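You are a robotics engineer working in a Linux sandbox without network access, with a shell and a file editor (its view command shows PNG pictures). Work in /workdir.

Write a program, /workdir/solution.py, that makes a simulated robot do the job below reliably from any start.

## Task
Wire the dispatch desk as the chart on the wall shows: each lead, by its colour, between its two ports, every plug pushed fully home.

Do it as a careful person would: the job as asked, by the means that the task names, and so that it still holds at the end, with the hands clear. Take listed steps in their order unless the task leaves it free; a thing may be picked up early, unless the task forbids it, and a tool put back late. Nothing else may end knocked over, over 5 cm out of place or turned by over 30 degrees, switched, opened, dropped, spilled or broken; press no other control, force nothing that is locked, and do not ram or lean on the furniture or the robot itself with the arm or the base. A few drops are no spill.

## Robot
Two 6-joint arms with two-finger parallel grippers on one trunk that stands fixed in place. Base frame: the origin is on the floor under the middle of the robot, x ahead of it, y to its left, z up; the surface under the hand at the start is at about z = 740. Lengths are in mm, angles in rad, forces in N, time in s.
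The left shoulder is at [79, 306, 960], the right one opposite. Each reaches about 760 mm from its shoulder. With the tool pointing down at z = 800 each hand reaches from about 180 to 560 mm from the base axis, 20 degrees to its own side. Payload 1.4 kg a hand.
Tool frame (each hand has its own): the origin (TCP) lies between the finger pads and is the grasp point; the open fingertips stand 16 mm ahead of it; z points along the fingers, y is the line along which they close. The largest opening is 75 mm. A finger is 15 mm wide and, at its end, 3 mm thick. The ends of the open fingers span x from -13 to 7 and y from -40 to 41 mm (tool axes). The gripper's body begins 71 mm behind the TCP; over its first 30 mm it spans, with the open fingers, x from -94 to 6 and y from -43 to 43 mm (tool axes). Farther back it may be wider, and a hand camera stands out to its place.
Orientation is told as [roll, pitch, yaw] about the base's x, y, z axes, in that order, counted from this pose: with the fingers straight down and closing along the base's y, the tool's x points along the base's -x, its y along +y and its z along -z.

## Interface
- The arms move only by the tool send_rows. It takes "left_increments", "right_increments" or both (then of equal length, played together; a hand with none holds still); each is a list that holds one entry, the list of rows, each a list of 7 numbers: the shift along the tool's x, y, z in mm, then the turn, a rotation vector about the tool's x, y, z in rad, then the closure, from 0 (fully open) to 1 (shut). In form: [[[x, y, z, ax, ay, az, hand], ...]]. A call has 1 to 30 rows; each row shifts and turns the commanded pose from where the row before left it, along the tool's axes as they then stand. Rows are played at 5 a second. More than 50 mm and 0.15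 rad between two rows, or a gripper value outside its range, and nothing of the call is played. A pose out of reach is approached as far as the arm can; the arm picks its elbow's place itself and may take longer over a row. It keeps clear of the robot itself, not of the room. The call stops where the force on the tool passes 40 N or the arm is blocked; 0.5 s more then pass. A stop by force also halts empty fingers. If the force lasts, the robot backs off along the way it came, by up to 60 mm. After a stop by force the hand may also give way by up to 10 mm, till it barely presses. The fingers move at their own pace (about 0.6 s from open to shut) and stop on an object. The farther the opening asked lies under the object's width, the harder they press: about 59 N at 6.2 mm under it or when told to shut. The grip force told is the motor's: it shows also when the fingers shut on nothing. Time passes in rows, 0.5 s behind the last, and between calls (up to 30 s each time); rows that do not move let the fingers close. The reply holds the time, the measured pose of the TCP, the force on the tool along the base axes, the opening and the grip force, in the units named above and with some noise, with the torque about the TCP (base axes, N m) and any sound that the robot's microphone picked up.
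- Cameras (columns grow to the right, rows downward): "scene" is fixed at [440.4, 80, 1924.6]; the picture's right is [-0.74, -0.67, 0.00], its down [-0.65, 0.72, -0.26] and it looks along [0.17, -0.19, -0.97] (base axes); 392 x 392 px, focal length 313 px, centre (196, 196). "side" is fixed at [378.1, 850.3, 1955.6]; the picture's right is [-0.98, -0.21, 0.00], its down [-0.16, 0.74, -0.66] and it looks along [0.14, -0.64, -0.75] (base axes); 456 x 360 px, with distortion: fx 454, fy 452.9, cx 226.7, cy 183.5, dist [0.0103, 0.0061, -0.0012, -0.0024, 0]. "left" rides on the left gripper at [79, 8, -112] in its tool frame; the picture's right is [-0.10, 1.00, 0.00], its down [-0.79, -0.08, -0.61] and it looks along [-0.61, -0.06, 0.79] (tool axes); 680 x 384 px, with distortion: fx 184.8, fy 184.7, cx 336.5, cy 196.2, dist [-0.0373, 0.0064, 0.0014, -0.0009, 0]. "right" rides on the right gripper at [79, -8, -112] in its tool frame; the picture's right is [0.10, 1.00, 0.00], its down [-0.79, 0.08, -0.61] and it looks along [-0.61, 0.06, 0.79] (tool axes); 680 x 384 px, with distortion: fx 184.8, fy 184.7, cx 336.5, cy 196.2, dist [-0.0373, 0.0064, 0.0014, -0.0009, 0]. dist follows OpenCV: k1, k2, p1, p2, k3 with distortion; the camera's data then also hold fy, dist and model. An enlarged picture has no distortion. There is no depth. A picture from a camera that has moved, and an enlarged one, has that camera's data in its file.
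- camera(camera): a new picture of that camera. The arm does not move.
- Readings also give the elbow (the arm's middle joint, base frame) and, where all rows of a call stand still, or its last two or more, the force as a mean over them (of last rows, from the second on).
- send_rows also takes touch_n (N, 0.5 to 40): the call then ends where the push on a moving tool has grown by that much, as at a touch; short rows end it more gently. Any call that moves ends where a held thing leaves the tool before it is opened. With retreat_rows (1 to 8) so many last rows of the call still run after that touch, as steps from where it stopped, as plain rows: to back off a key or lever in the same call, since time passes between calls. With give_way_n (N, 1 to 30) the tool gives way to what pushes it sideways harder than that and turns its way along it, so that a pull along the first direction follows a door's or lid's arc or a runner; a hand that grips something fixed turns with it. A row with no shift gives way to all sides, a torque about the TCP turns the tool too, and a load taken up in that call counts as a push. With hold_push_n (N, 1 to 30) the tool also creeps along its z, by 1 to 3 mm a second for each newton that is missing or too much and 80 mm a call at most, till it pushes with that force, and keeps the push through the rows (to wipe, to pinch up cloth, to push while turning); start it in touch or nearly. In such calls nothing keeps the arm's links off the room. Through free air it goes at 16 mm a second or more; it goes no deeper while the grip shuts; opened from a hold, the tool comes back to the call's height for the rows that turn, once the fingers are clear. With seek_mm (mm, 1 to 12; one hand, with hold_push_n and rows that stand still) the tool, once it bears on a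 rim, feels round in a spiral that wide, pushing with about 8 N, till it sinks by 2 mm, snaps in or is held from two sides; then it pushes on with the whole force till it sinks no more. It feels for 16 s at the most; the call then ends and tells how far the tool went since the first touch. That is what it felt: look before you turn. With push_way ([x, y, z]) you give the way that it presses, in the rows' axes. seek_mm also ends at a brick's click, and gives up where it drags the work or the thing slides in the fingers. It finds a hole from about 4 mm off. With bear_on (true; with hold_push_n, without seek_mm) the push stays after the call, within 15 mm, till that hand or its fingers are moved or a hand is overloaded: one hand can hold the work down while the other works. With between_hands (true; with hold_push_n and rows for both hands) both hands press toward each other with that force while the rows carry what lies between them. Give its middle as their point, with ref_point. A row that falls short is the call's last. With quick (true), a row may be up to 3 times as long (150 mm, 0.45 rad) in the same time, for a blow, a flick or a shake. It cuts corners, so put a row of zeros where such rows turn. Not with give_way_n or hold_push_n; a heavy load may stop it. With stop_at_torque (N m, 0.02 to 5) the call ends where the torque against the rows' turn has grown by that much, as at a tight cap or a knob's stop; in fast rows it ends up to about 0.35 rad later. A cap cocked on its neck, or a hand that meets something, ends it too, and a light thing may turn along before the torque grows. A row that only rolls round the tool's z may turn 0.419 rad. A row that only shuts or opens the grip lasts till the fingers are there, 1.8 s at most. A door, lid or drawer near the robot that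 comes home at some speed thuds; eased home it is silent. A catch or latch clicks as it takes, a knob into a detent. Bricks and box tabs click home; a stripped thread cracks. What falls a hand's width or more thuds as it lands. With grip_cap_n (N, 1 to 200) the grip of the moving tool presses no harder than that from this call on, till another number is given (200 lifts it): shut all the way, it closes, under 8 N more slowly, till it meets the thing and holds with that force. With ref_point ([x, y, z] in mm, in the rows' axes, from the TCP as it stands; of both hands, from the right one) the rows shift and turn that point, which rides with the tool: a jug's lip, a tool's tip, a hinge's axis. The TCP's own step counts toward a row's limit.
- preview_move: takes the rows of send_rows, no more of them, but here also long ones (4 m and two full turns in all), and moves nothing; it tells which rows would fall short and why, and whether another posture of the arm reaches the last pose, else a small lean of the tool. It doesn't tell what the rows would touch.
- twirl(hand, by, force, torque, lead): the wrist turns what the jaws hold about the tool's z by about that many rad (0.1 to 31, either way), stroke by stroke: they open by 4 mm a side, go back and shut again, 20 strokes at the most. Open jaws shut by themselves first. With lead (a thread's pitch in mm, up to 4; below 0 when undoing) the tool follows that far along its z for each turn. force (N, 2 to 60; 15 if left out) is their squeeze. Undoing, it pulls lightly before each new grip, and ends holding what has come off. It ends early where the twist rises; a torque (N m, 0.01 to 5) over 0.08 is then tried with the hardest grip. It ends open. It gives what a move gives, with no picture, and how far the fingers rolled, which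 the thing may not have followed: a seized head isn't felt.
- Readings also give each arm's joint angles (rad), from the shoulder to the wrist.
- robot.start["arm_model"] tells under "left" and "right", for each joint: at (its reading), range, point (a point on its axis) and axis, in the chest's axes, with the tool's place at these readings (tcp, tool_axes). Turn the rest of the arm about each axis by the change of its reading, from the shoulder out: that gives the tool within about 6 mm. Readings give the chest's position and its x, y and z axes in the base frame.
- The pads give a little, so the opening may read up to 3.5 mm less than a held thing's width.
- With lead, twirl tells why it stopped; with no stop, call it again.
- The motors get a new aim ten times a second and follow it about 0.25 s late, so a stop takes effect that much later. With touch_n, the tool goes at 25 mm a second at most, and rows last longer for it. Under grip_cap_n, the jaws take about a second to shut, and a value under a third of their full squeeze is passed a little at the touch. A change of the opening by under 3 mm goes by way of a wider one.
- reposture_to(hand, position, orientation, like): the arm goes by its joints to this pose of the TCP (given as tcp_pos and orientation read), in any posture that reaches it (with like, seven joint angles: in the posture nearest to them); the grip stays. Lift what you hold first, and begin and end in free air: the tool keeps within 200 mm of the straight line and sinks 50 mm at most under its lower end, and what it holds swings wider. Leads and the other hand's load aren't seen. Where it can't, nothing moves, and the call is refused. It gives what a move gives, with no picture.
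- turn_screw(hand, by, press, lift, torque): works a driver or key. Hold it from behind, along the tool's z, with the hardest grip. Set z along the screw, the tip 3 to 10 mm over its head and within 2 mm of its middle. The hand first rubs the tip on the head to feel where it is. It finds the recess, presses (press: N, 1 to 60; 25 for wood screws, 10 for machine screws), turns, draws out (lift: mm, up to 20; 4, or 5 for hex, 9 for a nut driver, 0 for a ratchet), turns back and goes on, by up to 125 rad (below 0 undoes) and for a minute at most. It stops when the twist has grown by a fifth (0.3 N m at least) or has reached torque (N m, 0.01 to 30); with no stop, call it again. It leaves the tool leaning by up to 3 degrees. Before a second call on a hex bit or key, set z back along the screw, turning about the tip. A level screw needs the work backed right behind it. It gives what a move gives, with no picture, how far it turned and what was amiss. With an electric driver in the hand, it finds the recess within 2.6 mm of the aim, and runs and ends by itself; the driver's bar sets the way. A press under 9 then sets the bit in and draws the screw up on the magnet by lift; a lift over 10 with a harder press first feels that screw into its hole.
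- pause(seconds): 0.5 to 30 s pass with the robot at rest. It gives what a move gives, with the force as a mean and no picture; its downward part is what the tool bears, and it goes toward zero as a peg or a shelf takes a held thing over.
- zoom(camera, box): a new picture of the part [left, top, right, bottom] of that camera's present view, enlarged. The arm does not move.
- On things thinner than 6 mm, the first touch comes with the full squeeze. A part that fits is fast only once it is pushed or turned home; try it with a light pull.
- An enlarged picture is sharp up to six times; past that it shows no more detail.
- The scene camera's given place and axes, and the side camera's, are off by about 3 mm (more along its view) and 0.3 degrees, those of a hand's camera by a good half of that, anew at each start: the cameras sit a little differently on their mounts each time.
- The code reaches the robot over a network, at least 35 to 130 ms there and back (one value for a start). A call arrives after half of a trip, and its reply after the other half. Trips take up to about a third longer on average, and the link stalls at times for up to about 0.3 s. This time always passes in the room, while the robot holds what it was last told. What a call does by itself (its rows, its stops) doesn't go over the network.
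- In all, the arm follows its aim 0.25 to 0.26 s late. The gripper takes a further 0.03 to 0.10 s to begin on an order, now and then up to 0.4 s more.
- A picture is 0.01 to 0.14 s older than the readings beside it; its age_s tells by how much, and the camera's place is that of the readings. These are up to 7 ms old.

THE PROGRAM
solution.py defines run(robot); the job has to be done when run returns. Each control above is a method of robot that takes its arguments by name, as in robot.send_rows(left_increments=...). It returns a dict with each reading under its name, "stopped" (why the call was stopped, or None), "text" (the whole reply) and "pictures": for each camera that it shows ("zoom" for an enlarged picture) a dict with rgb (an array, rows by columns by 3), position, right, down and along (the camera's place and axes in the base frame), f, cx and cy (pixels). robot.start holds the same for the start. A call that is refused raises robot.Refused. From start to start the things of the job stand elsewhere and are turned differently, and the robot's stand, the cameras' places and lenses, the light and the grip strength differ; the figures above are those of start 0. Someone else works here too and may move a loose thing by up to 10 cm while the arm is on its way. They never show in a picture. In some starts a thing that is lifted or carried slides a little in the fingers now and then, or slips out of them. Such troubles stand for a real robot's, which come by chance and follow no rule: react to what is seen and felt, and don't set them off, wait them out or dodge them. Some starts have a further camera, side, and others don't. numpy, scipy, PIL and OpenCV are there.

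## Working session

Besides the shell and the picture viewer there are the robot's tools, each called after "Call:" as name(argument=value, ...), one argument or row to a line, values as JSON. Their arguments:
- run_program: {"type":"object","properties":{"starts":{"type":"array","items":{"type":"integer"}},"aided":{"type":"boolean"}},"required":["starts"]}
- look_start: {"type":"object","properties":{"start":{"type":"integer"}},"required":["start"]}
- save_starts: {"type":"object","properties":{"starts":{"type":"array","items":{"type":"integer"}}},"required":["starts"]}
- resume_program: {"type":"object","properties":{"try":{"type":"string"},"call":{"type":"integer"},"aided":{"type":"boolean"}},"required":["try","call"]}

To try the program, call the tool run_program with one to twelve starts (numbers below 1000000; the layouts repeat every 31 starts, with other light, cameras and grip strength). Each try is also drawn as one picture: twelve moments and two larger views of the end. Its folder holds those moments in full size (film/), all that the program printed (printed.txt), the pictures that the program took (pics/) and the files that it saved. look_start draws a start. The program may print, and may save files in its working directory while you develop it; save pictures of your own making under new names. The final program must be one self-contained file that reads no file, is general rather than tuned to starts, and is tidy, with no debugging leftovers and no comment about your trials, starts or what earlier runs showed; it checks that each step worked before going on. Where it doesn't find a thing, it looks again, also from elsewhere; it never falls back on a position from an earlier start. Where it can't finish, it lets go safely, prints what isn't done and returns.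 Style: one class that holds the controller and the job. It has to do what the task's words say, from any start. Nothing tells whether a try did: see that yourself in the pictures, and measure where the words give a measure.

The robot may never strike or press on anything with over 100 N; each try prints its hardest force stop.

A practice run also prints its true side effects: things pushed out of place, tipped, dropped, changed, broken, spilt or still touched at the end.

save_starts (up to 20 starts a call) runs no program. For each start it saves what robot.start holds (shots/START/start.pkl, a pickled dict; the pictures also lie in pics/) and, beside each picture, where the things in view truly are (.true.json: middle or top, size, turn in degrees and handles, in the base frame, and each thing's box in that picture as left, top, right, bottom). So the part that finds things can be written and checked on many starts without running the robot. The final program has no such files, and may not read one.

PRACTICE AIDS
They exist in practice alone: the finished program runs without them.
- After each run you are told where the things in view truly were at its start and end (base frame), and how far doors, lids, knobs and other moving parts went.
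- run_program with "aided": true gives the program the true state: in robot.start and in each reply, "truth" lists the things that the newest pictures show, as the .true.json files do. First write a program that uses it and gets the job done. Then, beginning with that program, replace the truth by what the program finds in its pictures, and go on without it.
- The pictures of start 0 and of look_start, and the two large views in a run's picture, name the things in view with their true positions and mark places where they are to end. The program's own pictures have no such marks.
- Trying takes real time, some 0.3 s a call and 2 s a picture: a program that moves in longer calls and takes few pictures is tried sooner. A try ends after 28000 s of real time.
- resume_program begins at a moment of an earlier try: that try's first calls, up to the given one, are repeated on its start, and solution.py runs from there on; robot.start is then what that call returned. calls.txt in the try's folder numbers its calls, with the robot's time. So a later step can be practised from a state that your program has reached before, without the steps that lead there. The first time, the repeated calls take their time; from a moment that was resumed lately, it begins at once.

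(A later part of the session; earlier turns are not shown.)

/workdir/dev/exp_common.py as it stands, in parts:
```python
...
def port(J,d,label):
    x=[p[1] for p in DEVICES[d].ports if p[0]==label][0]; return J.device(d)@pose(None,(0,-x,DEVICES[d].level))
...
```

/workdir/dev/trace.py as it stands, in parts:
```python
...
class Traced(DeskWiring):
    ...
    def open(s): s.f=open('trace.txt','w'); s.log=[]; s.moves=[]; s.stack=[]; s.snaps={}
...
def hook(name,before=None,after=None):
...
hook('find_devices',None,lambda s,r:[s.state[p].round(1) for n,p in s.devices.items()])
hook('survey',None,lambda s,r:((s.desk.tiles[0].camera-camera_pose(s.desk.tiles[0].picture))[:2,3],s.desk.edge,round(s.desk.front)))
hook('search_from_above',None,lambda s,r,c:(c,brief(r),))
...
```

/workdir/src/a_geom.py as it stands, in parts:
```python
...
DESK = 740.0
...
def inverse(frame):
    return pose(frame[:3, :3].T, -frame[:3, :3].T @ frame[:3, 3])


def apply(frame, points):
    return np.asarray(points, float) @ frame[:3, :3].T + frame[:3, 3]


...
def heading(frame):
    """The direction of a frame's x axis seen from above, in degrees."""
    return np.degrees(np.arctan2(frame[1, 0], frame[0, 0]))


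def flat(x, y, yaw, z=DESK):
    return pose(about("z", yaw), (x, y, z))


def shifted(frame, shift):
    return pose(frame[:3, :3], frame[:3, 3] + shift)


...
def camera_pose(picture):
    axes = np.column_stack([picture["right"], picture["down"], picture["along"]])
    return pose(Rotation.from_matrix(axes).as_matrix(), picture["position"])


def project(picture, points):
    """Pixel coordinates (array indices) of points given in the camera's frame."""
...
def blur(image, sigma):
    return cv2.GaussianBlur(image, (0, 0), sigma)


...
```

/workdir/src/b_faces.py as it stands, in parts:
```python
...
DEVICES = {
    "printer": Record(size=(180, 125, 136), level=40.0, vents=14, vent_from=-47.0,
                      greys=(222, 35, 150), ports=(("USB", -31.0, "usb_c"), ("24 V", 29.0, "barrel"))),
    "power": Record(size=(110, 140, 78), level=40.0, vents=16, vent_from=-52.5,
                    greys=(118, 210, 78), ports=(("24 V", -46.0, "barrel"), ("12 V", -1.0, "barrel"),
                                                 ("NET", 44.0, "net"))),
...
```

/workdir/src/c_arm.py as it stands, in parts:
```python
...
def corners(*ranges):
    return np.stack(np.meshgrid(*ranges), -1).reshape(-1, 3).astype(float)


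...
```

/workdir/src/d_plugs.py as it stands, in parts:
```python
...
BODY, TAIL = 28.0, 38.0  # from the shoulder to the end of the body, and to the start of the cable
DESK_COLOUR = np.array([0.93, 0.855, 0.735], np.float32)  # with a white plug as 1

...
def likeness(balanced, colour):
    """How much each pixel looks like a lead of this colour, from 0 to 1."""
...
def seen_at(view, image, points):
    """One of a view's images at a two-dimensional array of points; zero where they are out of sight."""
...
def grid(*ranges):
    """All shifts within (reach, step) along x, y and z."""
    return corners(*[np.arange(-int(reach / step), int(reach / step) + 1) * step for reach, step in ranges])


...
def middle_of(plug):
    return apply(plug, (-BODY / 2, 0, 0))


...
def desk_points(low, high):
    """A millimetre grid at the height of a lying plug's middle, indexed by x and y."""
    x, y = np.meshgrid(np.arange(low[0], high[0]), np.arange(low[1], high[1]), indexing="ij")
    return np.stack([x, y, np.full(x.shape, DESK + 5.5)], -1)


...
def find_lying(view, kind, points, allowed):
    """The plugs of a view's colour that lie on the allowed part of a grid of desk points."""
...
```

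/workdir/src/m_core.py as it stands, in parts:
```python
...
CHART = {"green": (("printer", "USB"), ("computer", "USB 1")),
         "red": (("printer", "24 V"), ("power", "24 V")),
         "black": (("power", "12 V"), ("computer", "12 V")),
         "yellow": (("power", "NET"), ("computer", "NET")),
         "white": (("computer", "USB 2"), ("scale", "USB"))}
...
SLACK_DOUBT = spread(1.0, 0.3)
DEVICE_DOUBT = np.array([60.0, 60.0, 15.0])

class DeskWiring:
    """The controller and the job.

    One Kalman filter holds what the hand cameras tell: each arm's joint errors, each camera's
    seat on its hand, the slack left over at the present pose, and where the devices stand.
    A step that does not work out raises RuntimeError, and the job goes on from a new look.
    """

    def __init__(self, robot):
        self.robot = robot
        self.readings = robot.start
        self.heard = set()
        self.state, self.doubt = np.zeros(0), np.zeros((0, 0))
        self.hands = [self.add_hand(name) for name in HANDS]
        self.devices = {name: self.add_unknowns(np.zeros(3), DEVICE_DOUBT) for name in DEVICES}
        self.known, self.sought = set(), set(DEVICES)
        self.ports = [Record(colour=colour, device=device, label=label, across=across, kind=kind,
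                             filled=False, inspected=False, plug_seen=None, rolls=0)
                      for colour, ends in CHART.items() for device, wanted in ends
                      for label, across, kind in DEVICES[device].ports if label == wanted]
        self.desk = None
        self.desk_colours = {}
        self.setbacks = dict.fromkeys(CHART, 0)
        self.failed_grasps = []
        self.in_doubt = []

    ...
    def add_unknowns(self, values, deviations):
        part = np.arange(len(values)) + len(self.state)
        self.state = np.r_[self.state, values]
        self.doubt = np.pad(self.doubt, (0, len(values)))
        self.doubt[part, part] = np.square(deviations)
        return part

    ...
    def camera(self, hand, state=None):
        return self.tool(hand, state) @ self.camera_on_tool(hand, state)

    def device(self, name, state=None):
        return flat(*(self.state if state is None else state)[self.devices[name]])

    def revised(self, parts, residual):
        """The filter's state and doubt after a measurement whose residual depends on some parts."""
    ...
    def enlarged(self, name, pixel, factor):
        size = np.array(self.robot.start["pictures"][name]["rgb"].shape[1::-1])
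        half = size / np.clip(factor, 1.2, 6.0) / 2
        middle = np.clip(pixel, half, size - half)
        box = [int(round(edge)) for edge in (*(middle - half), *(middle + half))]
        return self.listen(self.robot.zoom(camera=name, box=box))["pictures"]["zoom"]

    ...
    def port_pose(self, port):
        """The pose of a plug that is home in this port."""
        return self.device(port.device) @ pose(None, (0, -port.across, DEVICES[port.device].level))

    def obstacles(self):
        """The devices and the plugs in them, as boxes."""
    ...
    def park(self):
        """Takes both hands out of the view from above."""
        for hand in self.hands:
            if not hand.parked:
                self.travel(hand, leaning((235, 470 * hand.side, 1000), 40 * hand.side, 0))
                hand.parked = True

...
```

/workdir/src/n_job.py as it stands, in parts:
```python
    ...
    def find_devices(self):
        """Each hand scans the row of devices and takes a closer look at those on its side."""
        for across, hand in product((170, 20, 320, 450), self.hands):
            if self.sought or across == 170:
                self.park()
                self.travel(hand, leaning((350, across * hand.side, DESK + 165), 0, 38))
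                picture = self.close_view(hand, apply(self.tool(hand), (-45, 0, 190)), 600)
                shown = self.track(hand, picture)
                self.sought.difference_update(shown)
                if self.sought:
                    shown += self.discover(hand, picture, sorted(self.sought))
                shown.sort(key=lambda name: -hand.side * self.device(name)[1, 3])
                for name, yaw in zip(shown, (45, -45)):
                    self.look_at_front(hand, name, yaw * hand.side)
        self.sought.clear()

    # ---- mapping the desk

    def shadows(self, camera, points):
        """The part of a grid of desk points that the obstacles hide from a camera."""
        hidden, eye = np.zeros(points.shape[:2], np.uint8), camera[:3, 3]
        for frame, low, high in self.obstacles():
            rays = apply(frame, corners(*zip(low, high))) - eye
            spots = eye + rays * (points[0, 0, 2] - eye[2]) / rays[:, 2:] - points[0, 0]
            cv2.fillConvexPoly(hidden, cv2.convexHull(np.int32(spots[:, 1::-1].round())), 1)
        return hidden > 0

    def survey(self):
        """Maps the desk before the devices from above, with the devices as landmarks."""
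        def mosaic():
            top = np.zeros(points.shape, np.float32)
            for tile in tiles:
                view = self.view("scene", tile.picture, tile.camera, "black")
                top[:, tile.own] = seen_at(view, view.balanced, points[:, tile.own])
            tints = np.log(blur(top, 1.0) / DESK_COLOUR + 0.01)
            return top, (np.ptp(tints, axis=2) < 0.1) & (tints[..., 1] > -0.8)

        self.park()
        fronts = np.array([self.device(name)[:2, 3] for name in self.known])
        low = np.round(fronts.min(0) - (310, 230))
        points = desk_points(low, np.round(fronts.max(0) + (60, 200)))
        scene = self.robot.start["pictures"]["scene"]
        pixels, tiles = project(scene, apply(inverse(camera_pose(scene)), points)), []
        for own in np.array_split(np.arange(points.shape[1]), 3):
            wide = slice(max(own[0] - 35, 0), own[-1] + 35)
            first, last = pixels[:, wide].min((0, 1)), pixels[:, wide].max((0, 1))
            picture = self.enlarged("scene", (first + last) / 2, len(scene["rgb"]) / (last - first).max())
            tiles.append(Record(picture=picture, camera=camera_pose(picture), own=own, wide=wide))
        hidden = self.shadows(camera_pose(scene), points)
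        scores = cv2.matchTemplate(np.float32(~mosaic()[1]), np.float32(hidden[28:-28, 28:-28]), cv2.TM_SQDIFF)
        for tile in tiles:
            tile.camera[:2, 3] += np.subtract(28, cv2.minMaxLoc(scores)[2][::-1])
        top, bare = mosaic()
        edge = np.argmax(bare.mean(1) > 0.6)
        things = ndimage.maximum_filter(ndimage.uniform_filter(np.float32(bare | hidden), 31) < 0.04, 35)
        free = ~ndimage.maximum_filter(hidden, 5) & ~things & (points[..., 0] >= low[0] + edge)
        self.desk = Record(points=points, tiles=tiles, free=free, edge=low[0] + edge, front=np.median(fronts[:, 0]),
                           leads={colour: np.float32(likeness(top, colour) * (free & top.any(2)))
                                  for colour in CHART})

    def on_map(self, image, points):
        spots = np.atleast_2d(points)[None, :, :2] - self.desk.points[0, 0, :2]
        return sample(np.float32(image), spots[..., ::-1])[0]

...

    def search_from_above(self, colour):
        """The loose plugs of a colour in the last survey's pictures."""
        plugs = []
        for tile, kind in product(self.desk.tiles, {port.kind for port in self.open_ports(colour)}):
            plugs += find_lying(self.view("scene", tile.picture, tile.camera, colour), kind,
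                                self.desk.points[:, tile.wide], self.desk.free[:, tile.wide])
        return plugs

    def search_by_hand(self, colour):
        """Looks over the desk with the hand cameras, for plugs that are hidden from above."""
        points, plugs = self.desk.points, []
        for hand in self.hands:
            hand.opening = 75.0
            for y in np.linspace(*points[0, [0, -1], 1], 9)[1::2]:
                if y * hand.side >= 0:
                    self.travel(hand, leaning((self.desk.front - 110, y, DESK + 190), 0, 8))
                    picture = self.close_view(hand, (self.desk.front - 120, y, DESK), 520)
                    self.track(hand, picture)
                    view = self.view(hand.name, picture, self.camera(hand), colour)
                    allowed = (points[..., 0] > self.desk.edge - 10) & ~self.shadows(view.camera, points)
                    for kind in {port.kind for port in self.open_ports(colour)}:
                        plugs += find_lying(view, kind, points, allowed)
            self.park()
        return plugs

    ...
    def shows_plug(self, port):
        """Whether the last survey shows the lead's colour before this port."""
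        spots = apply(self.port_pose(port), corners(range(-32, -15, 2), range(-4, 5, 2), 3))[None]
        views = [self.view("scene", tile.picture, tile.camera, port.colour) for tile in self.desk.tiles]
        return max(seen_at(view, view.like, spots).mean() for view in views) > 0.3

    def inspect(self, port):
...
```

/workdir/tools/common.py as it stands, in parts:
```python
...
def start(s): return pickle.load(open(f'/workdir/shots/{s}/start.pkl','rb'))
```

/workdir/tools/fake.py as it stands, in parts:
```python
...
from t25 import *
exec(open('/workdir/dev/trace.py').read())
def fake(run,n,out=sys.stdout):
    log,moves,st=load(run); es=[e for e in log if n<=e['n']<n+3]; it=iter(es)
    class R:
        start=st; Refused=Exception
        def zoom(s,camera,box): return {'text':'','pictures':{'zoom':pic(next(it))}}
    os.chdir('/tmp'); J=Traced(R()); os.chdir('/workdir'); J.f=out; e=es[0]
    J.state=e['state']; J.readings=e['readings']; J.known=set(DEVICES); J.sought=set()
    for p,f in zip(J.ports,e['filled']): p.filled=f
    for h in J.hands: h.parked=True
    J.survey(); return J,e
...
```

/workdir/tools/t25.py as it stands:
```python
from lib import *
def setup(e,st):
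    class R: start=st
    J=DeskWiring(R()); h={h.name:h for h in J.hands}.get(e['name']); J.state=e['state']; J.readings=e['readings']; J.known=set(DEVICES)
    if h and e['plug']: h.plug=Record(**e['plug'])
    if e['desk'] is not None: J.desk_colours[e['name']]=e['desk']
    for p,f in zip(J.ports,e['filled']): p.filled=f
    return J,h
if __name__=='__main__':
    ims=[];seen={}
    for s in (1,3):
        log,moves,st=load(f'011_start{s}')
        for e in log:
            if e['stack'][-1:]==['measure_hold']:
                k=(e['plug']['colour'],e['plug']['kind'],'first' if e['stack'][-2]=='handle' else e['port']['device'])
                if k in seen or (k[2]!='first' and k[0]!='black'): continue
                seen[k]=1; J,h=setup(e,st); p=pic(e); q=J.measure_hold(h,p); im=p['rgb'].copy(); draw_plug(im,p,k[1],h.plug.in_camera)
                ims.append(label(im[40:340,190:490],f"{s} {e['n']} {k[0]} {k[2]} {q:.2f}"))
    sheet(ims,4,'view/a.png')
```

View /workdir/view/a.png

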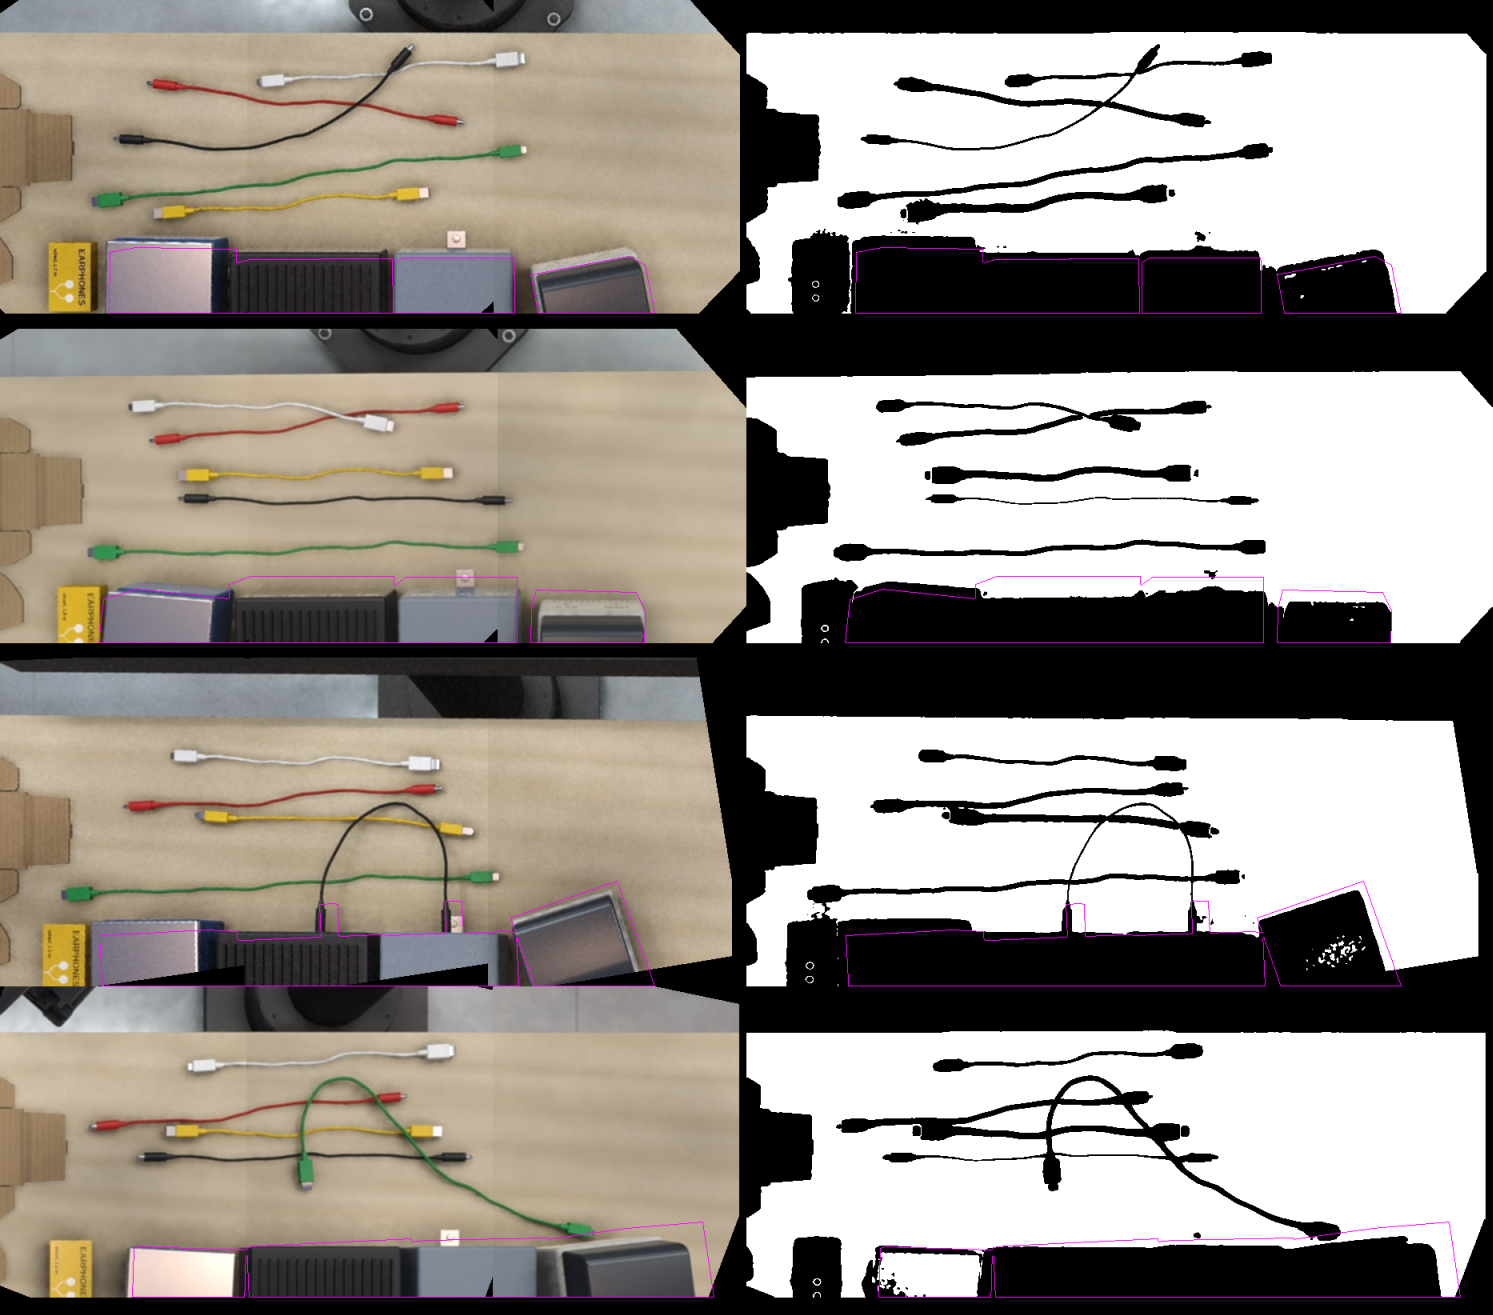

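```bash
cd /workdir && python - <<'EOF'
import re
p='src/n_job.py'; s=open(p).read()
a=s.index('    def shadows(self'); b=s.index('    def on_map(self')
s=s[:a]+'''    def shadows(self, camera, points):
        """The part of a grid of desk points that the obstacles hide from a camera."""
        hidden = np.zeros(points.shape[:2], np.uint8)
        for frame, low, high in self.obstacles():
            spots = cast(camera, apply(frame, corners(*zip(low, high)))) - points[0, 0]
            cv2.fillConvexPoly(hidden, cv2.convexHull(np.int32(spots[:, 1::-1].round())), 1)
        return hidden > 0

    def survey(self):
        """Maps the desk before the devices from above."""
        self.park()
        fronts = np.array([self.device(name)[:2, 3] for name in self.known])
        points = desk_points(np.round(fronts.min(0) - (310, 230)), np.round(fronts.max(0) + (60, 200)))
        scene = self.robot.start["pictures"]["scene"]
        pixels, tiles = project(scene, apply(inverse(camera_pose(scene)), points)), []
        for own in np.array_split(np.arange(points.shape[1]), 3):
            wide = slice(max(own[0] - 35, 0), own[-1] + 35)
            first, last = pixels[:, wide].min((0, 1)), pixels[:, wide].max((0, 1))
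            picture = self.enlarged("scene", (first + last) / 2, len(scene["rgb"]) / (last - first).max())
            tiles.append(Record(picture=picture, own=own, wide=wide))
        self.desk = Record(points=points, tiles=tiles)
        self.draw_map()
        if not self.registered:
            self.register()
            self.draw_map()

    def draw_map(self):
        """Marks the bare desk, its front edge, the part that is free of things and the leads on it."""
        desk, top = self.desk, np.zeros(self.desk.points.shape, np.float32)
        for tile in desk.tiles:
            desk.camera = tile.camera = shifted(camera_pose(tile.picture), (*self.state[self.scene], 0))
            view = self.view("scene", tile.picture, tile.camera, "black")
            top[:, tile.own] = seen_at(view, view.balanced, desk.points[:, tile.own])
        tints, hidden = np.log(blur(top, 1.0) / DESK_COLOUR + 0.01), self.shadows(desk.camera, desk.points)
        desk.bare = (np.ptp(tints, axis=2) < 0.1) & (np.abs(tints[..., 1] + 0.3) < 0.5)
        desk.dark = likeness(top, "black") * top.any(2)
        desk.edge = desk.points[np.argmax(desk.bare.mean(1) > 0.6), 0, 0]
        desk.front = np.median([self.device(name)[0, 3] for name in self.known])
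        things = ndimage.maximum_filter(ndimage.uniform_filter(np.float32(desk.bare | hidden), 31) < 0.04, 35)
        desk.free = ~ndimage.maximum_filter(hidden, 7) & ~things & (desk.points[..., 0] >= desk.edge) & top.any(2)
        desk.leads = {colour: np.float32(likeness(top, colour) * desk.free) for colour in CHART}

    def register(self):
        """Ties the view from above to the hands' view, by the devices' fronts and the computer's sides."""
        def residual(state):
            return np.array([((self.device(name, state) @ side)[:2, 3] - state[self.scene]) @ normal - seen
                             for name, side, normal, seen in edges]) / 3

        half = DEVICES["computer"].size[1] / 2
        sides = [(name, np.eye(4), 45, ~self.desk.bare) for name in sorted(self.known)]
        sides += [("computer", flat(28, way * half, -90 * way, 0), 15, self.desk.dark)
                  for way in (1, -1) if "computer" in self.known]
        edges = []
        for name, side, span, cover in sides:
            frame = self.device(name) @ side
            rise = DEVICES[name].size[2] * ((inverse(frame) @ self.desk.camera)[0, 3] > 0)
            spots = apply(frame, corners(range(-45, 45), np.linspace(-span, span, 15), rise))
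            profile = self.on_map(cover, cast(self.desk.camera, spots)).reshape(15, -1).mean(0)
            steps = np.convolve(profile, np.repeat([0.1, -0.1], 10), "valid")
            if steps.max() > 0.6:
                seen = apply(frame, (steps.argmax() - 35.5, 0, 0))[:2] - self.state[self.scene]
                edges.append((name, side, frame[:2, 0], seen @ frame[:2, 0]))
        if edges:
            self.state, self.doubt, _ = self.revised([self.scene, *self.devices.values()], residual)
        self.registered = True

'''+s[b:]
s=s.replace('''        self.sought.clear()
''','''        self.sought.clear()
        self.registered = False
''')
open(p,'w').write(s)
p='src/m_core.py'; s=open(p).read()
s=s.replace('''        self.known, self.sought = set(), set(DEVICES)
''','''        self.scene = self.add_unknowns(np.zeros(2), SCENE_DOUBT)
        self.known, self.sought, self.registered = set(), set(DEVICES), False
''').replace('''DEVICE_DOUBT = np''','''SCENE_DOUBT = np.array([7.0, 7.0])
DEVICE_DOUBT = np''').replace('''    One Kalman filter holds what the hand cameras tell: each arm's joint errors, each camera's
    seat on its hand, the slack left over at the present pose, and where the devices stand.''','''    One Kalman filter holds what the cameras tell: each arm's joint errors, each camera's seat
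    on its mount, the slack left over at the present pose, and where the devices stand.''')
open(p,'w').write(s)
p='src/d_plugs.py'; s=open(p).read()
s=s.replace('''    return np.stack([x, y, np.full(x.shape, DESK + 5.5)], -1)
''','''    return np.stack([x, y, np.full(x.shape, MAP_LEVEL)], -1)


def cast(camera, points):
    """The desk points that lie behind these points, as a camera sees them."""
    rays = points - camera[:3, 3]
    return camera[:3, 3] + rays * (MAP_LEVEL - camera[2, 3]) / rays[:, 2:]
''').replace('''DESK_COLOUR = np''','''MAP_LEVEL = DESK + 5.5
DESK_COLOUR = np''',1)
open(p,'w').write(s)
p='dev/trace.py'; s=open(p).read()
s=s.replace("hook('survey',None,lambda s,r:((s.desk.tiles[0].camera-camera_pose(s.desk.tiles[0].picture))[:2,3],s.desk.edge,round(s.desk.front)))",
"hook('survey',None,lambda s,r:(s.state[s.scene],s.desk.edge,round(s.desk.front)))\nhook('register',lambda s:[s.state[p].round(1) for n,p in s.devices.items()],lambda s,r:[s.state[p].round(1) for n,p in s.devices.items()])")
open(p,'w').write(s)
p='tools/fake.py'; s=open(p).read()
s=s.replace("J.state=e['state'];","J.state[:len(e['state'])]=e['state']; J.registered=len(J.state)==len(e['state']);")
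open(p,'w').write(s)
p='tools/t25.py'; s=open(p).read()
s=s.replace("J.state=e['state'];","J.state[:len(e['state'])]=e['state'];")
open(p,'w').write(s)
EOF
cd tools && python fake.py 011_start0:17 011_start1:15 011_start2:145 011_start3:178 011_start1:2141 011_start3:2802
```

```text
[3 53]  register [536.7 179.8  10.8] [527.5  27.2  -0. ] [ 529.2 -145.8    0.3] [ 515.2 -314.8   -0.6]
[3 53]  register -> [528.9 178.3  10.8] [518.6  27.2  -0. ] [ 521.2 -146.8  -14.4] [ 500.3 -314.6   -0.6] 
[3 53] survey -> [0.5 0. ] 247.0 520 
next black []
green (usb_c 395 92 97 m0.98),(usb_a 455 -407 -83 m0.98) ('printer', ('right', 20, 0, 14, 0), 115) 0.4
red (barrel 356 12 82 m0.97),(barrel 312 -338 -97 m0.99) ('printer', ('right', 20, 0, 14, 0), 115) 0.4
black (barrel 279 -44 140 m0.95),(barrel 380 -379 -93 m0.98) ('power', ('right', 20, 0, 7, 0), 152) 0.6
yellow (net 447 -34 95 m0.91),(net 470 -328 -86 m0.87) ('power', ('right', 40.0, 0, 19.0, 0), 0) 0.5
white (usb_a 279 88 95 m0.97),(usb_c 305 -205 -89 m0.86) ('scale', ('right', 0, 0, 14, 0), 115) 0.6
[3 48]  register [524.2 328.6  -1.1] [506.7 172.1  -0.3] [505.8  -2.7  -0.3] [ 528.5 -174.    -5.7]
[3 48]  register -> [538.1 328.3  -1.1] [522.6 172.   -0.3] [531.6  -1.  -13.8] [ 515.5 -172.7   -5.7] 
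[3 48] survey -> [-0.6 -0. ] 252.0 527 
next green []
green (usb_c 468 229 91 m0.96),(usb_a 474 -271 -90 m0.96) ('printer', ('left', -20, 0, 14, 0), 125) 0.5
red (barrel 294 156 96 m0.96),(barrel 333 -194 -83 m0.98) ('printer', ('right', 20, 0, 14, 0), 115) 0.5
black (barrel 410 213 90 m0.96),(barrel 407 -158 -91 m0.95) ('power', ('left', 20, 0, 14, 0), 115) 0.4
yellow (net 375 137 91 m0.81),(net 378 -155 -90 m0.93) ('power', ('right', 20, 0, 19.0, 0), 120) 0.4
white (usb_a 312 64 78 m0.91),(usb_c 291 -227 -88 m0.87) ('scale', ('right', 0, 0, 14, 0), 115) 0.4
[3 282]  register [425.9 226.2  19.3] [462.5  85.1   2. ] [466.9 -87.7   2.4] [ 461.2 -258.6    3.3]
[3 282]  register -> [430.5 227.8  19.3] [460.3  85.    2. ] [ 462.  -118.4   13.8] [ 445.  -259.5    3.3] 
[3 282] survey -> [0.3 0.4] 192.0 453 
next green [np.False_, np.False_]
green (usb_c 391 113 92 m0.97),(usb_a 411 -389 -86 m0.97) ('printer', ('right', 20, 0, 7, -16), 182) 0.3
red (barrel 281 42 94 m0.97),(barrel 301 -310 -85 m0.95) ('printer', ('right', 40.0, 0, 19.0, 0), 0) 0.4
yellow (net 330 77 81 m0.68),(net 314 -217 -96 m0.82) ('power', ('right', 40.0, 0, 19.0, 0), 19) 0.4
white (usb_a 247 36 86 m0.85),(usb_c 238 -259 -97 m0.85) ('scale', ('left', 40.0, 0, 14, 0), 145) 0.3
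[3 238]  register [499.9 136.5   7.9] [508.  -13.8   1.2] [ 511.7 -189.2    2.8] [ 518.8 -358.1   -1.7]
[3 238]  register -> [511.  138.    7.9] [515.1 -13.6   1.2] [ 516.7 -185.1  -11.9] [ 518.  -358.1   -1.7] 
[3 238] survey -> [-0.3 -0.1] 247.0 516 
next yellow []
green (usb_c 493 136 80 m0.87),(usb_a 421 -207 5 m0.92) ('computer', ('right', 40.0, 0, 19.0, 0), 55) 0.3
red (barrel 329 -103 95 m0.83),(barrel 363 -454 -85 m0.97) ('printer', ('right', 20, 0, 7, 0), 122) 0.3
black (barrel 403 -22 89 m0.86),(barrel 403 -395 -89 m0.96) ('power', ('right', 40.0, 0, 19.0, 0), 0) 0.3
yellow (net 369 -61 92 m0.72),(net 369 -356 -89 m0.79) ('power', ('right', 40.0, 0, 19.0, 0), 94) 0.3
white (usb_a 269 -37 94 m0.79),(usb_c 287 -335 -86 m0.85) ('scale', ('right', 40.0, 0, 19.0, 0), 0) 0.4
[3 2670]  register [525.5 333.8  -2.5] [507.2 176.2   0.4] [518.   15.9  -7.6] [ 528.5 -174.    -5.7]
[3 2670]  register -> [539.4 333.2  -2.5] [522.1 176.3   0.4] [543.1   0.9  13.7] [ 515.5 -172.7   -5.7] 
[3 2670] survey -> [-0.6  0.2] 253.0 531 
next black [np.False_, np.False_]
green (usb_c 423 372 45 m0.96),(usb_a 446 -53 -64 m0.97) ('printer', ('left', 40.0, 0, 19.0, 0), 0) 0.3
red (barrel 280 154 105 m0.97),(barrel 331 -194 -83 m0.98) ('printer', ('right', 20, 0, 14, 0), 115) 0.4
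black (barrel 355 143 -54 m0.95) ('power', ('left', 40.0, 0, 19.0, 0), 0) 0.2
yellow (net 387 180 72 m0.85) ('power', ('left', 40.0, 0, 19.0, 0), 8) 0.2
white (usb_a 312 64 78 m0.90),(usb_c 291 -227 -89 m0.87) ('computer', ('right', 40.0, 0, 19.0, 0), 104) 0.4
[3 3261]  register [500.7 133.    6.9] [506.4 -16.7   0.5] [ 544.1 -174.2  -12.3] [ 516.6 -360.9   -2. ]
[3 3261]  register -> [511.8 134.3   6.9] [506.4 -16.7   0.5] [ 551.2 -184.9   -2.9] [ 518.8 -360.9   -2. ] 
[3 3261] survey -> [-0.3  0.1] 247.0 515 
next black [np.False_, np.False_, np.False_, np.False_]
green (usb_a 420 -109 10 m0.86) ('computer', ('right', 40.0, 0, 19.0, 0), 72) 0.2
black (barrel 447 -120 30 m0.82) ('computer', ('right', 20, 0, 7, 0), 174) 0.1
yellow (net 309 -41 110 m0.77),(net 441 -86 -11 m0.91) ('computer', ('right', 40.0, 0, 23, 0), 76) 0.4
white (usb_a 262 -38 96 m0.78),(usb_c 287 -334 -85 m0.85) ('scale', ('right', 40.0, 0, 19.0, 0), 0) 0.4
```

View /workdir/view/a.png

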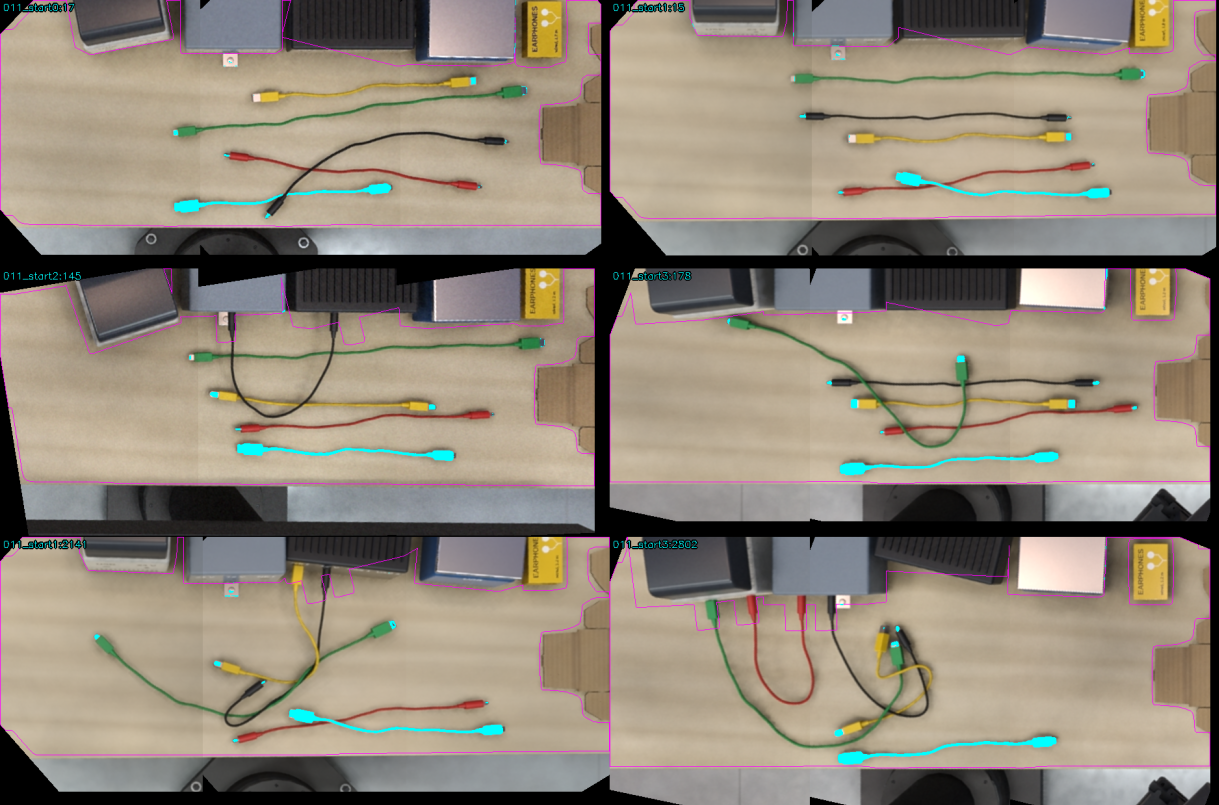

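```bash
cd /workdir && python - <<'EOF'
p='src/n_job.py'; s=open(p).read()
s=s.replace('''            return np.array([((self.device(name, state) @ side)[:2, 3] - state[self.scene]) @ normal - seen
                             for name, side, normal, seen in edges]) / 3
''','''            moved = state - self.state
            return np.array([(moved[self.devices[name][:2]] - moved[self.scene]) @ normal - offset
                             for name, normal, offset in edges]) / 3
''').replace('''                seen = apply(frame, (steps.argmax() - 35.5, 0, 0))[:2] - self.state[self.scene]
                edges.append((name, side, frame[:2, 0], seen @ frame[:2, 0]))
''','''                edges.append((name, frame[:2, 0], steps.argmax() - 35.5))
''')
open(p,'w').write(s)
EOF
sed 's/^        if edges:/        print([(e[0],e[2]) for e in edges])\n        if edges:/' src/n_job.py > /tmp/n_job.py; cp src/n_job.py /tmp/n_job.orig; cp /tmp/n_job.py src/n_job.py; cd tools; python fake.py 011_start0:17 011_start1:15 011_start2:145 011_start3:178 011_start1:2141 011_start3:2802 | grep -v "^green\|^red\|^black\|^yellow\|^white"; cp /tmp/n_job.orig ../src/n_job.py
```

```text
[3 53]  register [536.7 179.8  10.8] [527.5  27.2  -0. ] [ 529.2 -145.8    0.3] [ 515.2 -314.8   -0.6]
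[('computer', np.float64(-8.5)), ('power', np.float64(-9.5)), ('printer', np.float64(-8.5)), ('scale', np.float64(-15.5)), ('computer', np.float64(-1.5)), ('computer', np.float64(-24.5))]
[3 53]  register -> [529.  178.3  10.8] [518.6  27.2  -0. ] [ 521.3 -156.7    0.3] [ 500.3 -314.6   -0.6] 
[3 53] survey -> [0.5 0.2] 247.0 520 
next yellow []
[3 48]  register [524.2 328.6  -1.1] [506.7 172.1  -0.3] [505.8  -2.7  -0.3] [ 528.5 -174.    -5.7]
[('computer', np.float64(26.5)), ('power', np.float64(16.5)), ('printer', np.float64(14.5)), ('scale', np.float64(-12.5)), ('computer', np.float64(-5.5)), ('computer', np.float64(-18.5))]
[3 48]  register -> [538.1 328.3  -1.1] [522.6 172.   -0.3] [531.6  -9.   -0.3] [ 515.5 -172.7   -5.7] 
[3 48] survey -> [-0.6  0.1] 252.0 527 
next green []
[3 282]  register [425.9 226.2  19.3] [462.5  85.1   2. ] [466.9 -87.7   2.4] [ 461.2 -258.6    3.3]
[('computer', np.float64(-6.5)), ('power', np.float64(-2.5)), ('printer', np.float64(4.5)), ('scale', np.float64(-16.5)), ('computer', np.float64(19.5)), ('computer', np.float64(-32.5))]
[3 282]  register -> [430.5 227.8  19.3] [460.3  85.    2. ] [ 461.7 -113.4    2.4] [ 445.  -259.5    3.3] 
[3 282] survey -> [0.3 0.3] 192.0 453 
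next green [np.False_, np.False_]
[3 238]  register [499.9 136.5   7.9] [508.  -13.8   1.2] [ 511.7 -189.2    2.8] [ 518.8 -358.1   -1.7]
[('computer', np.float64(5.5)), ('power', np.float64(7.5)), ('printer', np.float64(11.5)), ('scale', np.float64(-0.5)), ('computer', np.float64(-5.5)), ('computer', np.float64(-15.5))]
[3 238]  register -> [511.  138.    7.9] [515.1 -13.6   1.2] [ 517.1 -193.7    2.8] [ 518.  -358.1   -1.7] 
[3 238] survey -> [-0.3  0. ] 247.0 516 
next yellow []
[3 2670]  register [525.5 333.8  -2.5] [507.2 176.2   0.4] [518.   15.9  -7.6] [ 528.5 -174.    -5.7]
[('computer', np.float64(27.5)), ('power', np.float64(15.5)), ('printer', np.float64(14.5)), ('scale', np.float64(-12.5)), ('computer', np.float64(8.5)), ('computer', np.float64(5.5))]
[3 2670]  register -> [539.3 333.2  -2.5] [522.1 176.3   0.4] [544.4  10.8  -7.6] [ 515.5 -172.7   -5.7] 
[3 2670] survey -> [-0.6  0.1] 252.0 531 
next yellow [np.True_, np.True_]
[3 3261]  register [500.7 133.    6.9] [506.4 -16.7   0.5] [ 544.1 -174.2  -12.3] [ 516.6 -360.9   -2. ]
[('computer', np.float64(9.5)), ('printer', np.float64(11.5)), ('scale', np.float64(2.5)), ('computer', np.float64(0.5)), ('computer', np.float64(-8.5))]
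[3 3261]  register -> [511.8 134.3   6.9] [506.4 -16.7   0.5] [ 552.2 -180.6  -12.3] [ 518.8 -360.9   -2. ] 
[3 3261] survey -> [-0.3  0.1] 247.0 515 
next black [np.False_, np.False_, np.False_, np.False_]
```

View /workdir/view/a.png

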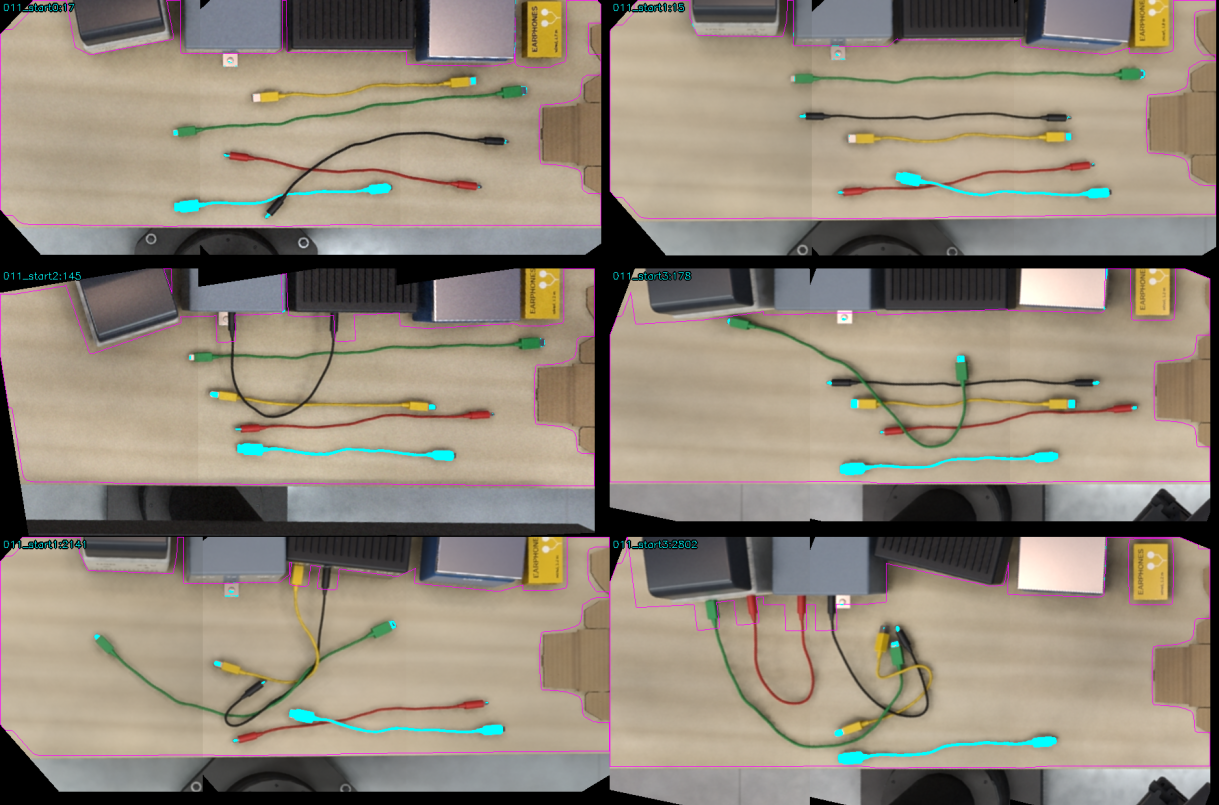

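```bash
cd /workdir && python - <<'EOF'
p='src/n_job.py'; s=open(p).read()
s=s.replace('''        desk.dark = likeness(top, "black") * top.any(2)
''','''        desk.bluish = (top[..., 2] > 1.14 * top[..., 0]) & (top[..., 2] > 0.33)
''').replace("the computer's sides","the power box's sides").replace('''        half = DEVICES["computer"].size[1] / 2
''','''        half = DEVICES["power"].size[1] / 2
''').replace('''        sides += [("computer", flat(28, way * half, -90 * way, 0), 15, self.desk.dark)
                  for way in (1, -1) if "computer" in self.known]
''','''        sides += [("power", flat(28, way * half, -90 * way, 0), 15, self.desk.bluish)
                  for way in (1, -1) if "power" in self.known]
''')
s=s.replace('''        spots = apply(self.port_pose(port), corners(range(-32, -15, 2), range(-4, 5, 2), 3))[None]
        views = [self.view("scene", tile.picture, tile.camera, port.colour) for tile in self.desk.tiles]
        return max(seen_at(view, view.like, spots).mean() for view in views) > 0.3
''','''        spots = apply(self.port_pose(port), corners(range(-28, -13, 2), (-3, 0, 3), 3)
                      + grid((0, 1), (14, 2), (0, 1))[:, None])
        views = [self.view("scene", tile.picture, tile.camera, port.colour) for tile in self.desk.tiles]
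        return max(seen_at(view, view.like, spots).mean(1).max() for view in views) > 0.6
''')
s=s.replace('''                                self.desk.points[:, tile.wide], self.desk.free[:, tile.wide])
        return plugs
''','''                                self.desk.points[:, tile.wide], self.desk.free[:, tile.wide])
        return self.unseated(colour, self.desk.camera, plugs)
''').replace('''                        plugs += find_lying(view, kind, points, allowed)
''','''                        plugs += self.unseated(colour, view.camera, find_lying(view, kind, points, allowed))
''').replace('''    def search_from_above(self''','''    def unseated(self, colour, camera, plugs):
        """Leaves out those of the plugs seen by a camera that are in a port."""
        seats = cast(camera, np.reshape([middle_of(self.port_pose(port)) for port in self.ports
                                         if port.filled and port.colour == colour], (-1, 3)))
        return [plug for plug in plugs if abs(heading(plug.pose)) > 40
                or (np.linalg.norm(seats - middle_of(plug.pose), axis=1) > 22).all()]

    def search_from_above(self''')
open(p,'w').write(s)
EOF
sed 's/^        if edges:/        print([(e[0],float(e[2])) for e in edges])\n        if edges:/' src/n_job.py > /tmp/n_job.py; cp src/n_job.py /tmp/n_job.orig; cp /tmp/n_job.py src/n_job.py; cd tools; python fake.py 011_start0:17 011_start1:15 011_start2:145 011_start3:178 011_start1:2141 011_start3:2802 | grep -v "^green\|^red\|^black\|^yellow\|^white\|register\|survey"; cp /tmp/n_job.orig ../src/n_job.py
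```

```text
[('computer', -8.5), ('power', -9.5), ('printer', -8.5), ('scale', -15.5), ('power', 3.5), ('power', -2.5)]
next yellow []
[('computer', 26.5), ('power', 16.5), ('printer', 14.5), ('scale', -12.5)]
next green []
[('computer', -6.5), ('power', -2.5), ('printer', 4.5), ('scale', -16.5), ('power', -9.5)]
next green [np.True_, np.True_]
[('computer', 5.5), ('power', 7.5), ('printer', 11.5), ('scale', -0.5), ('power', 12.5), ('power', 17.5)]
next yellow []
[('computer', 27.5), ('power', 15.5), ('printer', 14.5), ('scale', -12.5), ('power', 1.5)]
next yellow [np.True_, np.True_]
[('computer', 9.5), ('printer', 11.5), ('scale', 2.5), ('power', 8.5), ('power', 19.5)]
next black [np.True_, np.True_, np.True_, np.True_]
```

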